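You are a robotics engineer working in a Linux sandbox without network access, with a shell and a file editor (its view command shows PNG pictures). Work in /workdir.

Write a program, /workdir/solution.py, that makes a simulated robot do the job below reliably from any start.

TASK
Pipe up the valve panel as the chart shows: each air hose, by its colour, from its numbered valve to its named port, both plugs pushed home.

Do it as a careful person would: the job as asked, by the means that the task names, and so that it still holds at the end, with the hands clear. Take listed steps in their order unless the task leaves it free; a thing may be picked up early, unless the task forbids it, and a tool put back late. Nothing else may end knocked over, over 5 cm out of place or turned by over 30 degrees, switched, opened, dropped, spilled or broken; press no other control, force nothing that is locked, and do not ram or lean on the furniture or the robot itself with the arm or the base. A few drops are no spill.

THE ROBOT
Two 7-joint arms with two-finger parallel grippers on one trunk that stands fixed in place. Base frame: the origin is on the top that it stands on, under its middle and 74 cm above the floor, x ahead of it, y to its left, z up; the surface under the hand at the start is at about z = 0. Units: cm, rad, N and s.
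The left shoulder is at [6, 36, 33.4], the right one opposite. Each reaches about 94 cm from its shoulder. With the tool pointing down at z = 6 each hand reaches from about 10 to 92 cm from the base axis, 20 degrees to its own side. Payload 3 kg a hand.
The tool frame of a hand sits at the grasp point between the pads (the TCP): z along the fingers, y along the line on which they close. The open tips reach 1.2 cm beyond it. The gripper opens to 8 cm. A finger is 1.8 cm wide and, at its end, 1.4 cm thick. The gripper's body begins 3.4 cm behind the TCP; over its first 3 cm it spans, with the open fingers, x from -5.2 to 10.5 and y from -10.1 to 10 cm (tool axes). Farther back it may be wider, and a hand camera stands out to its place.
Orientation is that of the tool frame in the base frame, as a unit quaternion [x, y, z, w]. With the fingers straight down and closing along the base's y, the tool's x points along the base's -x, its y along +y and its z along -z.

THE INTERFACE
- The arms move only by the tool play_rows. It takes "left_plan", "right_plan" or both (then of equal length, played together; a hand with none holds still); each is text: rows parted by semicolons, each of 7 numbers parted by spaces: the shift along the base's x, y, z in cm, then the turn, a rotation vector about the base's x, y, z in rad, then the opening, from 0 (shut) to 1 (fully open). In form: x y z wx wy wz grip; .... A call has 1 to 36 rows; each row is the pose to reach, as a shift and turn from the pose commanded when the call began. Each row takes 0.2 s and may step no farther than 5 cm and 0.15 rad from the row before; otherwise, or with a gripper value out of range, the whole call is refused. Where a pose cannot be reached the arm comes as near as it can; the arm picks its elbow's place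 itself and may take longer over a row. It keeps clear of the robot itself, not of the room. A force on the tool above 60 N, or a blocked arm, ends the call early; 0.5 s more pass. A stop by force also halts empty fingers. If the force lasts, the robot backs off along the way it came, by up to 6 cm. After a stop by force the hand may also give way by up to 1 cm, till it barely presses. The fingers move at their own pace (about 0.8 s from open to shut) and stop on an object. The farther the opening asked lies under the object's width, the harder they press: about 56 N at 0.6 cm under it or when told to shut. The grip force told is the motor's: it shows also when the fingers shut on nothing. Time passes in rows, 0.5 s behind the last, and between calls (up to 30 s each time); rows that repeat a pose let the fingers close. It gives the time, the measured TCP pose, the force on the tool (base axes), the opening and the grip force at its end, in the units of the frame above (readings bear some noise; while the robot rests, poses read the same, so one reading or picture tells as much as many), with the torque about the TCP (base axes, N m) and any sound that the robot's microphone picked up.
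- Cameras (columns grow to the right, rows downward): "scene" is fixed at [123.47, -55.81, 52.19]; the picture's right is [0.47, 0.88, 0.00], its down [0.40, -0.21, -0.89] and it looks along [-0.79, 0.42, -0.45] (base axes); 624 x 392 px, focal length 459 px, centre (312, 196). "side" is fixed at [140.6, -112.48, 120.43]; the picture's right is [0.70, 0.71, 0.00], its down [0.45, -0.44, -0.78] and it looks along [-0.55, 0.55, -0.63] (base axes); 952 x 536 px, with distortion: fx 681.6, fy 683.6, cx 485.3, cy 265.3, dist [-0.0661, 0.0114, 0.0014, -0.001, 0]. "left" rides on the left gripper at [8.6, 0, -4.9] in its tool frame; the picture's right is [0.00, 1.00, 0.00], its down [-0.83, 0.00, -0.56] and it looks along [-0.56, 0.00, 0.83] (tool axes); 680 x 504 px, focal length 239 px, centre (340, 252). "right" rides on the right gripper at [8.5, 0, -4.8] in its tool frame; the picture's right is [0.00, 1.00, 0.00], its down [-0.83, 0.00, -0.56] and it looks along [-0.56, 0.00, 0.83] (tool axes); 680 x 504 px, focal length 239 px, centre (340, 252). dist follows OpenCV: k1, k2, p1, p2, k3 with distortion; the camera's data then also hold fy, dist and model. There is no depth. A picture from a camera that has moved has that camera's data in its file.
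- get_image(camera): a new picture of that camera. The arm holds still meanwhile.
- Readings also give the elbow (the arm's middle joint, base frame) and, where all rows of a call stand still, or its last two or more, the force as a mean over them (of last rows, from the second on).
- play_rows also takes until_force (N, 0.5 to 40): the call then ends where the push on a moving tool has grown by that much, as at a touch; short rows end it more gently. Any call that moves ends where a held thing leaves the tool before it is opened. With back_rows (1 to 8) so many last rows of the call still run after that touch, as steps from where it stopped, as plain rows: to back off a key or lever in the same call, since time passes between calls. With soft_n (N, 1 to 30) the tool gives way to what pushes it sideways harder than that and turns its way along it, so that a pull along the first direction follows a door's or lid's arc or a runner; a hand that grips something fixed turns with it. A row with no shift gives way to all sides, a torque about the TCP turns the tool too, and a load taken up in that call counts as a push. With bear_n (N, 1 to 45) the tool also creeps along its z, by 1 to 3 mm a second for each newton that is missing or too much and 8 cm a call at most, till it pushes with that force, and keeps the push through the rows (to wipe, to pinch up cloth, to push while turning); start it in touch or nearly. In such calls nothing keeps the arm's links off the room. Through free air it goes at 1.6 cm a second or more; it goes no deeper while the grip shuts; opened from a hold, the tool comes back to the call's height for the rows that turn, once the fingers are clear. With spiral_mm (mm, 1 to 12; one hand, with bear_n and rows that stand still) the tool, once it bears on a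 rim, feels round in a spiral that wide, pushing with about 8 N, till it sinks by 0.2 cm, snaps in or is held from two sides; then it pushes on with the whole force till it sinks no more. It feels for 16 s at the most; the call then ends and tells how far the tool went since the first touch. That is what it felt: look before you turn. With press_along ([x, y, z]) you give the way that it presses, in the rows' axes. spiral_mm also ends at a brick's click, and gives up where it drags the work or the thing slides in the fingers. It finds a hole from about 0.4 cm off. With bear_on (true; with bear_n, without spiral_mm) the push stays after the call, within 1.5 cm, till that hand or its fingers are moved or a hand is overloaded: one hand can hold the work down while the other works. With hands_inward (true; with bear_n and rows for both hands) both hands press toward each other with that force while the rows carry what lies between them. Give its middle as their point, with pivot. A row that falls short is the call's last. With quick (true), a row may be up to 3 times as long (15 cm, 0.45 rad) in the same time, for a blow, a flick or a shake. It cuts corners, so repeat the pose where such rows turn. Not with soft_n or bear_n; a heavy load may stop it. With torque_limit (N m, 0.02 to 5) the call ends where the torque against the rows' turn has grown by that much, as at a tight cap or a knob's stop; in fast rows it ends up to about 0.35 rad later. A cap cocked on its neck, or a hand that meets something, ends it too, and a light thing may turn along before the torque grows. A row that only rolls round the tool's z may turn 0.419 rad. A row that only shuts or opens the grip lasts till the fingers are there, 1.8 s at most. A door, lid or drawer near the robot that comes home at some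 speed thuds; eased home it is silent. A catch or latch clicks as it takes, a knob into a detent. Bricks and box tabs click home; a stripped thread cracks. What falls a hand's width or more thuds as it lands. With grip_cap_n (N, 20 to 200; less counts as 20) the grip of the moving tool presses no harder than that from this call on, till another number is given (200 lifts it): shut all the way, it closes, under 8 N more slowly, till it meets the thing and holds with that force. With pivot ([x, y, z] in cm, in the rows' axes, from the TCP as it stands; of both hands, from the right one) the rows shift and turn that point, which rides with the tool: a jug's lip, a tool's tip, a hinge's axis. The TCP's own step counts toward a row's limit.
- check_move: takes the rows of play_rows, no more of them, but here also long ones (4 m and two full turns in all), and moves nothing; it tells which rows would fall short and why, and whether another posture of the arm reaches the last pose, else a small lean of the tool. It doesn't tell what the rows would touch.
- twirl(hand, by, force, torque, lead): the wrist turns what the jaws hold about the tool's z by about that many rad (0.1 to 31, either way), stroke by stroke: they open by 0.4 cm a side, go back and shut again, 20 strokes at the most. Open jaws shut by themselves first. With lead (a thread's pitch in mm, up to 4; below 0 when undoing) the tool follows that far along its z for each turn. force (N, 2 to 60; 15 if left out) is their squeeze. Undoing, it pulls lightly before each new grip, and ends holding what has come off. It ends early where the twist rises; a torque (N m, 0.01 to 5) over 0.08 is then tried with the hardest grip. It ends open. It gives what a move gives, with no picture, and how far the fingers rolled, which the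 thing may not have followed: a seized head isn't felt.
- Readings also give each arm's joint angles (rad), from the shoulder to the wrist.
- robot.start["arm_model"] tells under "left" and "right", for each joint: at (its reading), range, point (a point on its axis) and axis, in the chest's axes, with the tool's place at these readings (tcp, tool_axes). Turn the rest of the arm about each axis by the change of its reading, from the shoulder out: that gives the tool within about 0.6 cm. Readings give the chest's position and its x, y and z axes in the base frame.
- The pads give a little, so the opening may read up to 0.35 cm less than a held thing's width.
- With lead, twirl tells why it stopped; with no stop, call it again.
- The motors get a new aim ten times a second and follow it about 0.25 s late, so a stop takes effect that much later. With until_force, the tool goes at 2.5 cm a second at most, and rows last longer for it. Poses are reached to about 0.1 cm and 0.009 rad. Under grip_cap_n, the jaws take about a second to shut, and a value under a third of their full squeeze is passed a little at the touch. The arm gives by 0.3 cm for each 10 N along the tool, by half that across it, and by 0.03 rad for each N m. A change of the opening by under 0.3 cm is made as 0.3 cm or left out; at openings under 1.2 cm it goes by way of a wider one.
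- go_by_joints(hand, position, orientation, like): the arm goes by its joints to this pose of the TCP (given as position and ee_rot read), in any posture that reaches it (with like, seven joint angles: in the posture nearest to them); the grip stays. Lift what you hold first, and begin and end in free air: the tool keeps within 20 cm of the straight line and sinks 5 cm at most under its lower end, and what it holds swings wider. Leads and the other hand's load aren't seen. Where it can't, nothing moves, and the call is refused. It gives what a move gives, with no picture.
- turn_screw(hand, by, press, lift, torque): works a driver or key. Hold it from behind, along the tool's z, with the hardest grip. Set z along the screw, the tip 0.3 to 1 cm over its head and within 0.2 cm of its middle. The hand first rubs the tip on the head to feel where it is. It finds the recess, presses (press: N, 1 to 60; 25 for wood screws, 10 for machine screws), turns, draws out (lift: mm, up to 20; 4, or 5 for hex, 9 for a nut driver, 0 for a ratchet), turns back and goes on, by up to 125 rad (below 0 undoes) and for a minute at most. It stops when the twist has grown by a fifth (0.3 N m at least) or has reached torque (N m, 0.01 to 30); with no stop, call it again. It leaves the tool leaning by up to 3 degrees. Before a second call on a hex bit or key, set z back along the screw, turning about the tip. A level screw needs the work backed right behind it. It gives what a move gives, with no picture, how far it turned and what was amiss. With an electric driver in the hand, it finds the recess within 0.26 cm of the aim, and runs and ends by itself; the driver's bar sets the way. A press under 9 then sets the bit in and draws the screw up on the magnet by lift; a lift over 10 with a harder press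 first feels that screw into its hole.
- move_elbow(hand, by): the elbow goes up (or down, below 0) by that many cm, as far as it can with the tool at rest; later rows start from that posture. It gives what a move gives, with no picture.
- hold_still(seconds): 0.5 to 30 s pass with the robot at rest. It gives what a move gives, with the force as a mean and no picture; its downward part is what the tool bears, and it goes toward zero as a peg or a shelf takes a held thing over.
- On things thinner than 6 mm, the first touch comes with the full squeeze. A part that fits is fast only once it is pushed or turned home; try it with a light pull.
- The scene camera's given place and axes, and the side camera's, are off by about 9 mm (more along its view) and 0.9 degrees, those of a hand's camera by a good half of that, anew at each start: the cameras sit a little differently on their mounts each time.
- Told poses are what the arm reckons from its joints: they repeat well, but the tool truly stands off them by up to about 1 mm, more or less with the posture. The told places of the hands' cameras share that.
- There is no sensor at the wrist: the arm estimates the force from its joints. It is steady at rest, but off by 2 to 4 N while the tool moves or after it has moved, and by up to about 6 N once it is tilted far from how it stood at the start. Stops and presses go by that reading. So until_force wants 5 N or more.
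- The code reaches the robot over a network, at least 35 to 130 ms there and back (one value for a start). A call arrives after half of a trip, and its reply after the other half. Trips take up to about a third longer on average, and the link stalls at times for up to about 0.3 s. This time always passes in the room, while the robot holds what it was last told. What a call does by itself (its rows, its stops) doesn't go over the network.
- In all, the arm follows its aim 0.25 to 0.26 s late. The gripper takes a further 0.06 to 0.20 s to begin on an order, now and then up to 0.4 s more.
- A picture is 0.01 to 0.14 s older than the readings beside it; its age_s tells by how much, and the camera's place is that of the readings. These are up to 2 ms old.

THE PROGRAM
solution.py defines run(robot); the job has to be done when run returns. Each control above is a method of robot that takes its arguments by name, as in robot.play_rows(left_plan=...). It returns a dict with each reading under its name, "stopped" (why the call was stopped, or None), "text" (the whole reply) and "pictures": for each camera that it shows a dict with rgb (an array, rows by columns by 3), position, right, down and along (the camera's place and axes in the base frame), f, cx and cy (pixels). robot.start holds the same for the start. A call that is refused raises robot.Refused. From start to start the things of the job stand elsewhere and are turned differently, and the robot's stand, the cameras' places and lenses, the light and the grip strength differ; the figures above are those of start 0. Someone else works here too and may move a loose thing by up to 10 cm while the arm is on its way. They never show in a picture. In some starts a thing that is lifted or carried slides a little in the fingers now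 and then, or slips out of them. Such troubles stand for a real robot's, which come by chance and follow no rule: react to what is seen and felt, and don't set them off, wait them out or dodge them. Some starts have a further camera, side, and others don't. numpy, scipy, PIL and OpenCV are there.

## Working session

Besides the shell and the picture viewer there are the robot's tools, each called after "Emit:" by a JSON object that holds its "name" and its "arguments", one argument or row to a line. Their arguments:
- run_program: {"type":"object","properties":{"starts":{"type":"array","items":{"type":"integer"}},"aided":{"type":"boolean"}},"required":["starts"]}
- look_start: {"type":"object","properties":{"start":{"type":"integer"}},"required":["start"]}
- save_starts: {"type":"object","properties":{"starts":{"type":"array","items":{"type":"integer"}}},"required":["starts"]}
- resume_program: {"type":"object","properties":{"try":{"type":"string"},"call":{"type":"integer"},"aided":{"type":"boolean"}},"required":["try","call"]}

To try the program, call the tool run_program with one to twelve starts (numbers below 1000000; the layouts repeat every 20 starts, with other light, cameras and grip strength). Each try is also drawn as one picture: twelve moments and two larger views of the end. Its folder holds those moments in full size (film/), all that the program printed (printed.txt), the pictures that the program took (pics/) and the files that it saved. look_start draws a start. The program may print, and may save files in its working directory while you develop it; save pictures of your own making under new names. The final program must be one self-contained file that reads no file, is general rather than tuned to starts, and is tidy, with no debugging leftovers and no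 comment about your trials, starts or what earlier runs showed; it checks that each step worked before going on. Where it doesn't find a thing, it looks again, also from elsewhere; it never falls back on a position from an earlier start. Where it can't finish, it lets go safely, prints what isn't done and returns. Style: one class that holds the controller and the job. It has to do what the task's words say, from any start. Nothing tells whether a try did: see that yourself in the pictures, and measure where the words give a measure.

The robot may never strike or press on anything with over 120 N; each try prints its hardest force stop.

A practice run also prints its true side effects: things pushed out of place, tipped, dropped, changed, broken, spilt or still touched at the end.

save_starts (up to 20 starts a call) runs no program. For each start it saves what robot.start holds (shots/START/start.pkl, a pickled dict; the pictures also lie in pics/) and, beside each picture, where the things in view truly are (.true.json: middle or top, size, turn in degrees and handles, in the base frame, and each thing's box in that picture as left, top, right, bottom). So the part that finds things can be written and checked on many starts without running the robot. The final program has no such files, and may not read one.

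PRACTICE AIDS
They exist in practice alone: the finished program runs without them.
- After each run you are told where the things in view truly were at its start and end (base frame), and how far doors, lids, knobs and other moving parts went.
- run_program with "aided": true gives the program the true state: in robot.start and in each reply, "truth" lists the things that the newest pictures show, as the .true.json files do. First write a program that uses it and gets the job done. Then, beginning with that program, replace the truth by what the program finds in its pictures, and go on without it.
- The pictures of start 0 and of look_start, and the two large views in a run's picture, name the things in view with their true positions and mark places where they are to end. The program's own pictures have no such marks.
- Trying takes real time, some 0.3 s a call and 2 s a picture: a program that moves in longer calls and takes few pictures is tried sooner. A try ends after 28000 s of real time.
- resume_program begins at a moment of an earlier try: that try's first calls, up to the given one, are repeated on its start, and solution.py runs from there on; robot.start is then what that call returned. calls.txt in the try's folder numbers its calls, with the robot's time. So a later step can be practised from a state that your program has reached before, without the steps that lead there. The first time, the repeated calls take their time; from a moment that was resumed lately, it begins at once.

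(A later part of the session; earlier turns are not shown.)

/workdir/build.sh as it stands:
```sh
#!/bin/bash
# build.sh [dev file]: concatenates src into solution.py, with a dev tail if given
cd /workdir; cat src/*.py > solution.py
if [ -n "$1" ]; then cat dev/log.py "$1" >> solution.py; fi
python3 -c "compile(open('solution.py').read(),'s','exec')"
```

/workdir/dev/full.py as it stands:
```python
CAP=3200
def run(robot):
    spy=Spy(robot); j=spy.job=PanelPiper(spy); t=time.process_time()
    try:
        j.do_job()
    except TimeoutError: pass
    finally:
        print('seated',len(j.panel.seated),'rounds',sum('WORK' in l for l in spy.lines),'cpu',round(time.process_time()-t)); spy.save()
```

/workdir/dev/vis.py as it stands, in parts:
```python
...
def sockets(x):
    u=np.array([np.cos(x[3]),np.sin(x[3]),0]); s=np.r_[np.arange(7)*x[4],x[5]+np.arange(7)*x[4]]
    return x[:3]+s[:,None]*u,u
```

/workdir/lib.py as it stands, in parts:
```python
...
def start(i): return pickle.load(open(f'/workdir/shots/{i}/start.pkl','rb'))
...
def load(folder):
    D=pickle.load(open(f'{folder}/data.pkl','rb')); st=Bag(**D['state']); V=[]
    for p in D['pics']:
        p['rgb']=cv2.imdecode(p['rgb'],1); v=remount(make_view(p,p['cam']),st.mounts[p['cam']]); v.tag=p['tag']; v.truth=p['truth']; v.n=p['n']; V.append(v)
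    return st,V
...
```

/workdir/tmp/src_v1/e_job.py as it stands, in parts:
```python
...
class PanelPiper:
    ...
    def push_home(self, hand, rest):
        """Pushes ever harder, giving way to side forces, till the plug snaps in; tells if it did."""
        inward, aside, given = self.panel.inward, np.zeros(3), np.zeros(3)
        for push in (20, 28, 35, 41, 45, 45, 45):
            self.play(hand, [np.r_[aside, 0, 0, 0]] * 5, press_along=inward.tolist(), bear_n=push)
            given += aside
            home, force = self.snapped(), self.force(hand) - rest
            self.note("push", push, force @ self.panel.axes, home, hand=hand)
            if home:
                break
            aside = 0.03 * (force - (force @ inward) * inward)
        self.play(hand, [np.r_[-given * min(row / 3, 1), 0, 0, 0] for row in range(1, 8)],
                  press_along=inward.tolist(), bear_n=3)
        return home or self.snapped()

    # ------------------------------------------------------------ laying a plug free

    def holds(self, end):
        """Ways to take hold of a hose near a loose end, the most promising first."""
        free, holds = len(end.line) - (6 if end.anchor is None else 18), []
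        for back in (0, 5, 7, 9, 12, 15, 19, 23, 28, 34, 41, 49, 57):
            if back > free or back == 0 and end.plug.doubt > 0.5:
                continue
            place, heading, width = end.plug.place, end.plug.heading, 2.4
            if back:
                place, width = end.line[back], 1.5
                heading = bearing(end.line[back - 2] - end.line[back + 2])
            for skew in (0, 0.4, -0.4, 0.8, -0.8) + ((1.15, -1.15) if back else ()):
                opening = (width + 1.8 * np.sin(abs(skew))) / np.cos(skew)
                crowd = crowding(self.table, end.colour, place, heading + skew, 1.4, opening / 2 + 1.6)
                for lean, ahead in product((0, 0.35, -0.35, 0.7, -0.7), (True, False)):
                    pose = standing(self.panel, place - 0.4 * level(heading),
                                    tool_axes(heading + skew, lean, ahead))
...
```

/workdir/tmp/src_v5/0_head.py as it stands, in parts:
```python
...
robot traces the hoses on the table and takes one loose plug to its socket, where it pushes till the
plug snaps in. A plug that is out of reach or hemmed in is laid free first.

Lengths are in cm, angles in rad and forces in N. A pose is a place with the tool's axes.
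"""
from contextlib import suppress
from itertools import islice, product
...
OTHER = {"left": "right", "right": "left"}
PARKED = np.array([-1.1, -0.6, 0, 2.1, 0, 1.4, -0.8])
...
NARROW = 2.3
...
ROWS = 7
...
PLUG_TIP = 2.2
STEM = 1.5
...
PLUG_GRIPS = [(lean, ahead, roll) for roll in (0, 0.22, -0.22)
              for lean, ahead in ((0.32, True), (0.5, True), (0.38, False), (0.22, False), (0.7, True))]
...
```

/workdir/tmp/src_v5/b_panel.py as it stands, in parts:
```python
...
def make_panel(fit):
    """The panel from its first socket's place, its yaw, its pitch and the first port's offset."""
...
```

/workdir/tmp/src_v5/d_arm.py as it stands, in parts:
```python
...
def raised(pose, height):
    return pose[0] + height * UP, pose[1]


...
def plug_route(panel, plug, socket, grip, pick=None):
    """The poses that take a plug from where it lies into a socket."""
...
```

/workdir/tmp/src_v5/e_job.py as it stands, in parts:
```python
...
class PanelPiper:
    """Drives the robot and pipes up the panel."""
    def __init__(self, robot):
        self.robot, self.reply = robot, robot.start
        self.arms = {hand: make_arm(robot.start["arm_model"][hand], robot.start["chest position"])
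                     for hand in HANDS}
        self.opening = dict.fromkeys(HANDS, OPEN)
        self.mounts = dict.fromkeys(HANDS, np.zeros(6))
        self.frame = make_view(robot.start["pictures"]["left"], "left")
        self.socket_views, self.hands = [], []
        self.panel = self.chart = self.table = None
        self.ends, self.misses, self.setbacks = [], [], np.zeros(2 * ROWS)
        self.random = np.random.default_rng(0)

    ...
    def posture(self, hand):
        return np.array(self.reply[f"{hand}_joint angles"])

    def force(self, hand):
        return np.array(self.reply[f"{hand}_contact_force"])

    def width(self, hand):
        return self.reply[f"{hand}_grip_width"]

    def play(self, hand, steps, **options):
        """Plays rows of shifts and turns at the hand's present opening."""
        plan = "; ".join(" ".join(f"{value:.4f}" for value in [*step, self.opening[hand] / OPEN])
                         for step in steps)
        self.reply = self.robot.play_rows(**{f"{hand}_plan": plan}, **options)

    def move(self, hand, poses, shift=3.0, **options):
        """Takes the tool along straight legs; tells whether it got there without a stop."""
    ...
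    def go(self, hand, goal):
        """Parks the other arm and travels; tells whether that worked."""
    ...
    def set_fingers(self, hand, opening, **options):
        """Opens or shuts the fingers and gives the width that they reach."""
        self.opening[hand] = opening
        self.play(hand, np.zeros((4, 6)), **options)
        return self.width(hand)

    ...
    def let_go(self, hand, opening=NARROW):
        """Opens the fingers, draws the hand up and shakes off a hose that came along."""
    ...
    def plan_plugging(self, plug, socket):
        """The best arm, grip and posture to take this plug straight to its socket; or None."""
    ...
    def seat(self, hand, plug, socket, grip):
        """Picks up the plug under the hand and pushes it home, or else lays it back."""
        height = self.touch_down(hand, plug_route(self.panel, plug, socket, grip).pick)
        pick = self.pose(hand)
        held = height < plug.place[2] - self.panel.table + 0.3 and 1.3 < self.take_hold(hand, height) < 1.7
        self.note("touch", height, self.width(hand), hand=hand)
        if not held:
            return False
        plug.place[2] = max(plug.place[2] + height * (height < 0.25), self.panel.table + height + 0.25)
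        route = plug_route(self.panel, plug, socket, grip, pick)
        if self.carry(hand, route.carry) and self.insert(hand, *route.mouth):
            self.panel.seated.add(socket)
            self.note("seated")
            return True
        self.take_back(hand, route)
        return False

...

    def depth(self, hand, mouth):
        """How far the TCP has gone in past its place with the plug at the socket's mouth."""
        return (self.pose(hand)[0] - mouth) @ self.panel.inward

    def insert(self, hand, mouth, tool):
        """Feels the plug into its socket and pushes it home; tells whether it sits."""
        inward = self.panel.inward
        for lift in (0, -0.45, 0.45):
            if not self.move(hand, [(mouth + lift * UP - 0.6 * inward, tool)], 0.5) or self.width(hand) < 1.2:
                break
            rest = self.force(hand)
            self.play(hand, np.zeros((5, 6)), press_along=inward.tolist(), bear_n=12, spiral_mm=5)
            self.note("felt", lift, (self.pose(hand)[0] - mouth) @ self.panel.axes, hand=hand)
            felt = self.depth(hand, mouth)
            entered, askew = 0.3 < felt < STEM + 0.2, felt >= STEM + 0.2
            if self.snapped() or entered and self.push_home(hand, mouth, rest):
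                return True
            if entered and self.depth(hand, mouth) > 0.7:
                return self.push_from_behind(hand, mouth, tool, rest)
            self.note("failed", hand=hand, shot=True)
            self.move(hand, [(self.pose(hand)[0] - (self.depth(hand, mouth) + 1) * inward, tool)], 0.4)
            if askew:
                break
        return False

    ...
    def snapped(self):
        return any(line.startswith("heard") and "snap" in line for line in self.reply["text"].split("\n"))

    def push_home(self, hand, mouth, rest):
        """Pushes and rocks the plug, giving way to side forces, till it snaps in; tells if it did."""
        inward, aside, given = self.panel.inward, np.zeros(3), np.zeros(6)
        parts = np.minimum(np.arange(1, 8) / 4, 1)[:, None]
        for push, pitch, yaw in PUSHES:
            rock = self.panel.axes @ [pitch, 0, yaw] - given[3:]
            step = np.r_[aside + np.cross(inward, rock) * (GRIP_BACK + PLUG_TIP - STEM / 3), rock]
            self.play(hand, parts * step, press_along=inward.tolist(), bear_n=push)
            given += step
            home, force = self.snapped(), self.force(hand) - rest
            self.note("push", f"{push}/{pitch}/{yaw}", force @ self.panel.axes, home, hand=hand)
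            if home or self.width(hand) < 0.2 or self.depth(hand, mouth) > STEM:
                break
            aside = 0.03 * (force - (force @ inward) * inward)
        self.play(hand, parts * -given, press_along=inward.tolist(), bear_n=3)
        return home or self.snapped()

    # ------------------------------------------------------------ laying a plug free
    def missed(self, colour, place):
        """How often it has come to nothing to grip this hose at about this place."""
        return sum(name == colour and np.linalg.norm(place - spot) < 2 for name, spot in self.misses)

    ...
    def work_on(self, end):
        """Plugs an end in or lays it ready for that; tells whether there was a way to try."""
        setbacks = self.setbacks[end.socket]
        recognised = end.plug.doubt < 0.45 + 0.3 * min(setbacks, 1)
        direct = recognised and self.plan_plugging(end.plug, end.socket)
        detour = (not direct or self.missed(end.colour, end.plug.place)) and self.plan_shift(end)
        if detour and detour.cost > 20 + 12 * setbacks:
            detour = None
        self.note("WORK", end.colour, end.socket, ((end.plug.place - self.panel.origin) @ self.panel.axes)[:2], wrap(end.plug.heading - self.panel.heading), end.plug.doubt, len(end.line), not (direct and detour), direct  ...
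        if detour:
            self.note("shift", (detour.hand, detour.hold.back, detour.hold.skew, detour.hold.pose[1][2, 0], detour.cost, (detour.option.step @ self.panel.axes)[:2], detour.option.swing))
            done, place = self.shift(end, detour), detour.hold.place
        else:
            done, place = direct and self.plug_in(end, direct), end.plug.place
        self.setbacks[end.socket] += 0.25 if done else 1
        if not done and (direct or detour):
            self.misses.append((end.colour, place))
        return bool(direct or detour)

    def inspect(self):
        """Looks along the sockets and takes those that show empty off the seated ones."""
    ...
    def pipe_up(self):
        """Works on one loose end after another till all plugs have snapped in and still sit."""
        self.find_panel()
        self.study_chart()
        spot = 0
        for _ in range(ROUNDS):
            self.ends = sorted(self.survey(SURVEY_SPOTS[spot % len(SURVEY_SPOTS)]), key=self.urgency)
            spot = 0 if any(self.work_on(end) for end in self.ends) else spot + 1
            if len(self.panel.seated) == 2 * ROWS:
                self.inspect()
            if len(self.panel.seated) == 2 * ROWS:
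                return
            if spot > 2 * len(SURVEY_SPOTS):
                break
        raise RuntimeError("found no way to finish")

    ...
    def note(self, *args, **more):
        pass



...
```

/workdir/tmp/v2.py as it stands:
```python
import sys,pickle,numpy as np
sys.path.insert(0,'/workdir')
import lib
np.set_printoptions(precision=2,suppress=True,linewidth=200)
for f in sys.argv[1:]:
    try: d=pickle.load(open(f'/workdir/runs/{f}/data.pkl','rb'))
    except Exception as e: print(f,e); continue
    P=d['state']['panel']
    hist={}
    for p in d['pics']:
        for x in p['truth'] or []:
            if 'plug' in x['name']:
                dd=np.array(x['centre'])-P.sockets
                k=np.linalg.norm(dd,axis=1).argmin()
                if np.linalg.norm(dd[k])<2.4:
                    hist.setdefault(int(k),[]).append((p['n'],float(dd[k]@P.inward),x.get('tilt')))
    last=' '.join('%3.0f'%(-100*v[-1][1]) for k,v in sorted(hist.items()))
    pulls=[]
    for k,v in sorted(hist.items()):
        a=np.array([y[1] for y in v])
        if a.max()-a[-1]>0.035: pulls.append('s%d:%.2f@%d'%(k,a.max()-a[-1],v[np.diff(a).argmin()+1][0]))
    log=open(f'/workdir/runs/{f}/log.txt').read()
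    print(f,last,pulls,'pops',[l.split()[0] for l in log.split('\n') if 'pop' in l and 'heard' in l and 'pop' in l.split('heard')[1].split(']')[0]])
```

View /workdir/tmp/a.png

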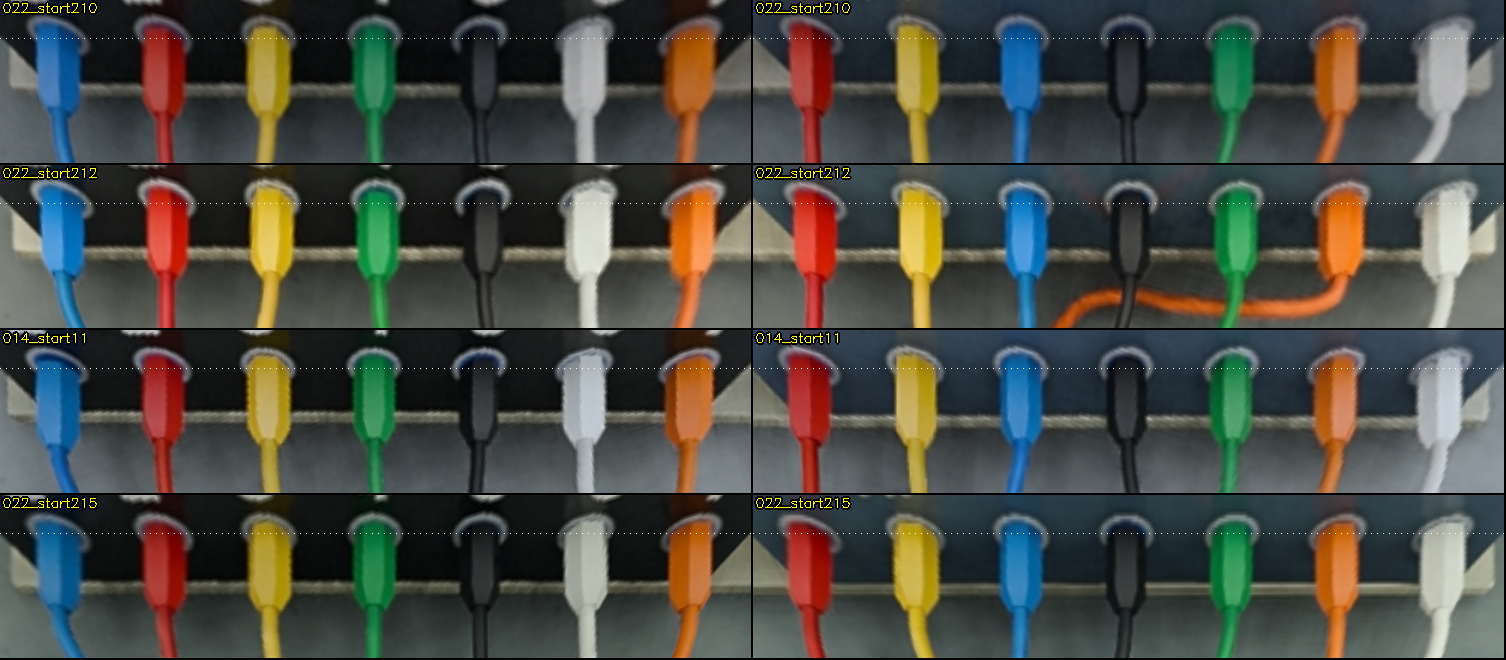

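```bash
cd /workdir && grep -h -E "^#    [0-9]+ touch" runs/022_*/log.txt runs/015_*/log.txt runs/014_*/log.txt | awk '{k=(NF>5)?"seat":"other"; w=sprintf("%.2f",int($5*20)/20); if($5<1.46) print k,w}' | sort | uniq -c | tr '\n' ';'; echo; grep -E "^#    [0-9]+ touch" runs/022_*/log.txt runs/015_*/log.txt runs/014_*/log.txt | awk '$5>1.0 && $5<1.36' | cut -c6-100
```

```text
     29 other 0.00;      3 other 0.25;     13 other 0.30;     47 other 0.35;    154 other 0.40;    103 other 0.45;     10 other 0.50;      1 other 0.55;      1 other 0.60;      1 other 0.65;      1 other 0.70;      1 other 0.75;      2 other 0.80;      2 other 0.85;      1 other 0.90;      1 other 0.95;      1 other 1.05;      1 other 1.20;      3 other 1.25;      9 other 1.30;      4 other 1.35;     37 other 1.40;     24 other 1.45;      5 seat 0.00;      1 seat 0.30;      1 seat 0.35;      1 seat 0.40;      1 seat 0.45;      1 seat 0.50;      1 seat 0.75;      1 seat 1.20;      6 seat 1.25;     12 seat 1.30;      8 seat 1.35;     69 seat 1.40;     44 seat 1.45;
022_start206/log.txt:#    184 touch 1.00 1.20 inhand (1.07 0.02 -1.67) tilt 90
022_start207/log.txt:#    482 touch 0.85 1.22
022_start207/log.txt:#    506 touch 0.04 1.29
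022_start208/log.txt:#    235 touch 0.70 1.33
022_start208/log.txt:#    508 touch 0.64 1.33
022_start210/log.txt:#    689 touch 0.64 1.34
022_start212/log.txt:#    399 touch 1.14 1.06
022_start214/log.txt:#    190 touch 0.48 1.35
022_start214/log.txt:#    632 touch 1.19 1.35 inhand (1.05 0.05 -1.24) tilt 75
022_start217/log.txt:#    214 touch 0.93 1.25 inhand (1.09 -0.02 -1.67) tilt 90
022_start218/log.txt:#    255 touch 0.07 1.33 inhand (0.96 0.13 -0.72) tilt 90
022_start219/log.txt:#    491 touch 0.39 1.30 inhand (1.07 -0.09 -0.99) tilt 90
022_start219/log.txt:#    527 touch 0.62 1.30 inhand (1.01 -0.12 -1.18) tilt 90
022_start219/log.txt:#    630 touch 0.50 1.30 inhand (1.16 -0.12 -1.05) tilt 90
022_start219/log.txt:#    888 touch 0.08 1.31
022_start219/log.txt:#    921 touch 0.10 1.31
022_start219/log.txt:#    944 touch 0.50 1.30 inhand (0.97 -0.07 -1.06) tilt 90
015_start41/log.txt:#    648 touch 0.03 1.32
015_start45/log.txt:#    152 touch 0.50 1.30 inhand (0.84 -0.01 -0.73) tilt 83
015_start45/log.txt:#    245 touch 0.09 1.32 inhand (1.03 -0.05 -0.28) tilt 93
015_start48/log.txt:#    582 touch 0.62 1.30 inhand (0.98 -0.03 -1.09) tilt 88
015_start48/log.txt:#    773 touch 0.09 1.30
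015_start48/log.txt:#    804 touch 0.10 1.30
015_start48/log.txt:#    827 touch 0.62 1.27 inhand (0.93 -0.03 -1.05) tilt 87
015_start54/log.txt:#    435 touch 0.64 1.29
015_start54/log.txt:#    846 touch 0.71 1.31 inhand (1.15 0.09 -1.23) tilt 95
015_start57/log.txt:#    226 touch 0.77 1.34 inhand (0.63 0.06 -1.37) tilt 90
014_start1/log.txt:#    278 touch 0.60 1.33 inhand (0.85 -0.01 -0.99) tilt 87
014_start10/log.txt:#    172 touch 1.02 1.29 inhand (0.90 -0.09 -1.63) tilt 86
014_start10/log.txt:#    558 touch 0.60 1.29 inhand (1.16 0.01 -1.17) tilt 90
014_start10/log.txt:#    607 touch 0.99 1.29
014_start12/log.txt:#    606 touch 0.60 1.31
014_start19/log.txt:#    262 touch 0.02 1.33 inhand (1.05 -0.06 -0.40) tilt 92
014_start19/log.txt:#    487 touch 0.58 1.25 inhand (1.09 0.08 -1.30) tilt 88
014_start19/log.txt:#    521 touch 0.36 1.29 inhand (1.15 0.06 -1.05) tilt 90
```

```bash
cd /workdir && python3 - <<'E'
p='src/e_job.py'; s=open(p).read()
def rep(a,b):
    global s
    assert s.count(a)==1,(s.count(a),a)
    s=s.replace(a,b)
rep('''        self.ends, self.misses, self.setbacks = [], [], np.zeros(2 * ROWS)
''','''        self.ends, self.misses, self.setbacks = [], defaultdict(list), np.zeros(2 * ROWS)
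        self.firm_push = 0
''')
rep('1.3 < self.take_hold','1.2 < self.take_hold')
rep('self.width(hand) < 1.2:','self.width(hand) < 1.1:')
rep('''    def depth(self, hand, mouth):''','''    def press(self, hand, push, steps=np.zeros((5, 6)), **options):
        """Bears toward the panel with this force, while the rows play if there are any."""
        self.play(hand, steps, press_along=self.panel.inward.tolist(), bear_n=push, **options)

    def depth(self, hand, mouth):''')
rep('''self.play(hand, np.zeros((5, 6)), press_along=inward.tolist(), bear_n=12, spiral_mm=5)''','self.press(hand, 12, spiral_mm=5)')
rep('''if self.snapped() or entered and self.push_home(hand, mouth, rest):''','''if (self.snapped() or entered) and self.push_home(hand, mouth, rest):''')
rep('''        """Pushes and rocks the plug, giving way to side forces, till it snaps in; tells if it did."""
''','''        """Pushes and rocks the plug, giving way to side forces, till it snaps in; tells if it did.

        The snap comes a little before the plug's stop, so a firmer push follows it.
        """
''')
rep('''        parts = np.minimum(np.arange(1, 8) / 4, 1)[:, None]
''','''        parts, home = np.minimum(np.arange(1, 8) / 4, 1)[:, None], self.snapped()
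''')
rep('''self.play(hand, parts * step, press_along=inward.tolist(), bear_n=push)''','self.press(hand, push, parts * step)')
rep('''home, force = self.snapped(), self.force(hand) - rest''','home, force = home or self.snapped(), self.force(hand) - rest')
rep('''        self.play(hand, parts * -given, press_along=inward.tolist(), bear_n=3)
        return home or self.snapped()
''','''        if home:
            self.firm_push = max(self.firm_push, min(push + 6, 45))
            self.press(hand, self.firm_push)
            self.note("firm", self.firm_push, self.depth(hand, mouth), (self.force(hand) - rest) @ self.panel.axes, hand=hand)
        self.press(hand, 3, parts * -given)
        return home or self.snapped()

    def push_again(self, socket):
        """Pushes a seated plug to its stop once more, since a tug on its hose may have eased it out."""
        place = self.panel.sockets[socket] - (PLUG_TIP - STEM + 0.2) * self.panel.inward
        plug = Bag(place=place, heading=self.panel.heading, pitch=0.0)
        plan = self.plan_plugging(plug, socket)
        self.note("AGAIN", socket, plan and (plan.hand, plan.grip, plan.cost))
        if plan and self.go(plan.hand, plan.posture):
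            hand, pick = plan.hand, plug_route(self.panel, plug, socket, plan.grip).pick
            self.opening[hand] = NARROW
            if self.move(hand, [raised(pick, 2), pick], until_force=10) and self.set_fingers(hand, 0) > 1.2:
                self.note("gripped", self.width(hand), self.force(hand) @ self.panel.axes)
                self.press(hand, self.firm_push)
                self.note("pressed", self.force(hand) @ self.panel.axes)
                self.press(hand, 3)
                self.note("went", self.depth(hand, pick[0]))
            self.let_go(hand)
''')
rep('''        return sum(name == colour and np.linalg.norm(place - spot) < 2 for name, spot in self.misses)''',
'''        return sum(np.linalg.norm(place - spot) < 2 for spot in self.misses[colour])''')
rep('''        if not done and (direct or detour):
            self.misses.append((end.colour, place))
''','''        if done:
            del self.misses[end.colour][:-1]
        elif direct or detour:
            self.misses[end.colour].append(place)
''')
rep('''            if len(self.panel.seated) == 2 * ROWS:
                self.inspect()
''','''            if len(self.panel.seated) == 2 * ROWS:
                for socket in range(2 * ROWS):
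                    self.push_again(socket)
                self.inspect()
''')
open(p,'w').write(s)
p='src/0_head.py'; s=open(p).read()
rep('from contextlib','from collections import defaultdict\nfrom contextlib')
rep('''plug snaps in. A plug that is out of reach or hemmed in is laid free first.
''','''plug snaps in. A plug that is out of reach or hemmed in is laid free first. At the end it pushes every
plug once more and looks along the sockets.
''')
open(p,'w').write(s)
E
sed -i 's/        self.firm_push = 0/        self.firm_push = 26/' src/e_job.py
cat > tmp/v4.py <<'E'
exec(open('lib.py').read())
for f in sorted(glob.glob('runs/015_*')+glob.glob('runs/022_*')):
    i=int(f.split('start')[1])
    D=pickle.load(open(f'{f}/data.pkl','rb')); st=Bag(**D['state']); j=PanelPiper(Bag(start=start(i%20))); j.panel=make_panel(st.panel.fit); j.hands=['right','left']; j.panel.seated=set(range(14)); j.reply=dict(j.reply)
    out=[]; t=time.time()
    for s in range(14):
        place = j.panel.sockets[s] - (PLUG_TIP - STEM + 0.2) * j.panel.inward
        p=j.plan_plugging(Bag(place=place,heading=j.panel.heading,pitch=0.),s)
        if p:
            out.append('%s%d/%.1f'%(p.hand[0],PLUG_GRIPS.index(p.grip),abs(p.posture-j.posture(p.hand)).max())); j.reply[p.hand+'_joint angles']=p.posture; j.reply[OTHER[p.hand]+'_joint angles']=PARKED; j.hands.sort(key=lambda n:n!=p.hand)
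        else: out.append('--')
    print(i,*out,'%.0fs'%(time.time()-t))
E
OMP_NUM_THREADS=1 python3 tmp/v4.py
```

```text
40 r0/2.6 r0/0.5 r0/0.1 r0/0.2 r0/0.4 r0/0.1 r0/0.1 r0/0.2 l0/1.5 l0/0.2 r0/2.2 r0/0.2 r0/0.2 r1/0.2 1s
41 r0/1.7 r0/0.2 r0/0.1 r0/0.1 r0/0.1 r0/0.1 r0/0.1 r0/0.2 r0/0.1 r0/0.1 r0/0.5 l0/1.8 l0/0.2 l0/0.3 1s
42 l0/2.4 l0/0.2 l0/0.3 l0/0.9 l0/0.1 l0/0.2 l0/0.2 l0/1.4 l0/0.1 l0/0.1 l0/0.1 l0/0.1 l0/0.1 l0/0.1 1s
43 r0/1.7 r0/0.2 r0/0.2 r0/0.1 r0/0.1 r0/0.1 r0/0.1 r0/0.2 r0/0.1 l0/1.6 l0/0.1 l0/0.2 l0/0.2 r0/2.4 1s
45 r0/2.7 r0/0.3 r0/0.2 r0/1.3 r0/0.2 r0/0.2 r0/0.2 r0/0.3 r0/0.1 r0/0.1 r0/0.4 r0/0.1 r0/0.2 r0/0.2 1s
47 r0/1.1 r0/0.1 r0/0.1 r0/0.1 r0/0.1 r0/0.1 r0/0.1 l0/1.7 l0/0.2 l0/0.2 l0/0.3 r0/2.8 r0/0.2 r0/0.8 1s
48 r0/1.8 r0/0.2 r0/0.2 r0/0.2 r0/0.2 r0/0.1 r0/0.1 r0/0.3 r0/0.1 r0/0.1 l0/1.6 l0/0.1 l0/0.1 l10/0.2 1s
49 r0/1.7 r0/0.1 r0/0.1 r0/0.1 r0/0.1 r0/0.1 r0/0.1 r0/0.2 r0/0.1 r0/0.4 r0/1.0 r0/0.1 r0/0.3 r0/0.3 1s
53 r0/1.6 r0/0.1 r0/0.1 r0/0.1 r0/0.1 r0/0.2 r0/0.1 r0/0.2 r0/0.1 r0/0.2 r0/1.4 r0/0.3 r0/0.3 r0/0.2 1s
54 r0/1.5 r0/0.1 r0/0.1 r0/0.2 r0/0.1 r0/0.1 r0/0.1 r0/0.2 r0/1.7 r0/0.3 r0/0.4 r0/1.7 r1/0.8 r0/1.0 1s
56 r0/1.5 r0/0.1 r0/0.1 r0/0.1 r0/0.1 r0/0.1 r0/0.2 r0/0.2 r0/0.1 r0/0.2 r0/0.2 r0/1.3 r0/0.3 r0/0.3 1s
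57 r0/1.5 r0/0.1 r0/0.1 r0/0.1 r0/0.1 r0/0.1 r0/0.1 r0/0.3 r0/1.3 r0/0.1 r0/0.3 r0/0.3 r0/0.2 r0/0.1 1s
113 r0/1.6 r0/0.1 r0/0.1 r0/0.1 r0/0.1 r0/0.2 r0/0.1 r0/0.2 r0/0.1 r0/0.2 r0/1.4 r0/0.3 r0/0.3 r0/0.2 1s
206 r0/2.4 r0/0.4 r0/0.1 r0/0.1 r0/0.5 r0/0.1 r0/0.1 r0/0.2 l0/1.5 l0/0.2 l0/0.3 r0/2.3 r0/0.2 r0/0.3 1s
207 r0/1.1 r0/0.1 r0/0.1 r0/0.1 r0/0.1 r0/0.1 r0/0.1 l0/1.7 l0/0.2 l0/0.2 l0/0.3 r0/2.8 r0/0.2 r0/0.8 1s
208 r0/1.8 r0/0.2 r0/0.2 r0/0.2 r0/0.2 r0/0.1 r0/0.1 r0/0.3 r0/0.1 r0/0.1 l0/1.6 l0/0.1 l0/0.1 l10/0.2 1s
210 l0/2.3 l0/0.8 l0/0.3 l0/0.2 l0/0.4 l0/0.2 l0/0.5 l0/0.6 l0/1.4 l0/0.1 l0/0.1 l0/0.1 l0/0.1 l0/0.1 1s
212 r0/1.6 r0/0.2 r0/0.2 r0/0.1 r0/0.1 r0/0.1 r0/0.2 r0/0.2 r0/0.1 l0/1.5 l0/0.1 l0/0.2 l0/0.2 l3/3.0 1s
214 r0/1.5 r0/0.1 r0/0.1 r0/0.2 r0/0.1 r0/0.1 r0/0.1 r0/0.2 r0/1.7 r0/0.3 r0/0.4 r0/1.7 r1/0.8 r0/1.0 1s
215 r0/2.5 r0/0.4 r0/0.1 r0/0.1 r0/0.5 r0/0.1 r0/0.1 r0/0.2 l0/1.5 l0/0.2 l0/0.2 r0/2.4 r0/0.2 r0/0.4 1s
216 r0/1.5 r0/0.1 r0/0.1 r0/0.1 r0/0.1 r0/0.1 r0/0.2 r0/0.2 r0/0.1 r0/0.2 r0/0.2 r0/1.3 r0/0.3 r0/0.3 1s
217 r0/1.5 r0/0.1 r0/0.1 r0/0.1 r0/0.1 r0/0.1 r0/0.1 r0/0.3 r0/1.5 r0/0.1 r0/0.3 r0/0.3 r0/0.2 r0/0.1 1s
218 l0/2.7 l1/0.8 l1/0.4 l1/0.2 l1/0.1 l1/0.2 l1/0.2 l0/3.5 l0/0.2 l0/0.1 l0/0.1 l0/0.1 l0/0.1 l0/0.1 1s
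219 l0/0.9 l0/0.1 l0/0.1 l0/0.1 l0/0.1 l0/0.1 l0/0.1 l0/0.3 l0/0.2 l0/0.2 r0/2.2 r0/0.2 r0/0.2 r0/0.2 1s
```

```bash
cd /workdir && sed -i 's/CAP=3200/CAP=3800/' dev/full.py && ./build.sh dev/full.py
```

```text
(no output)
```

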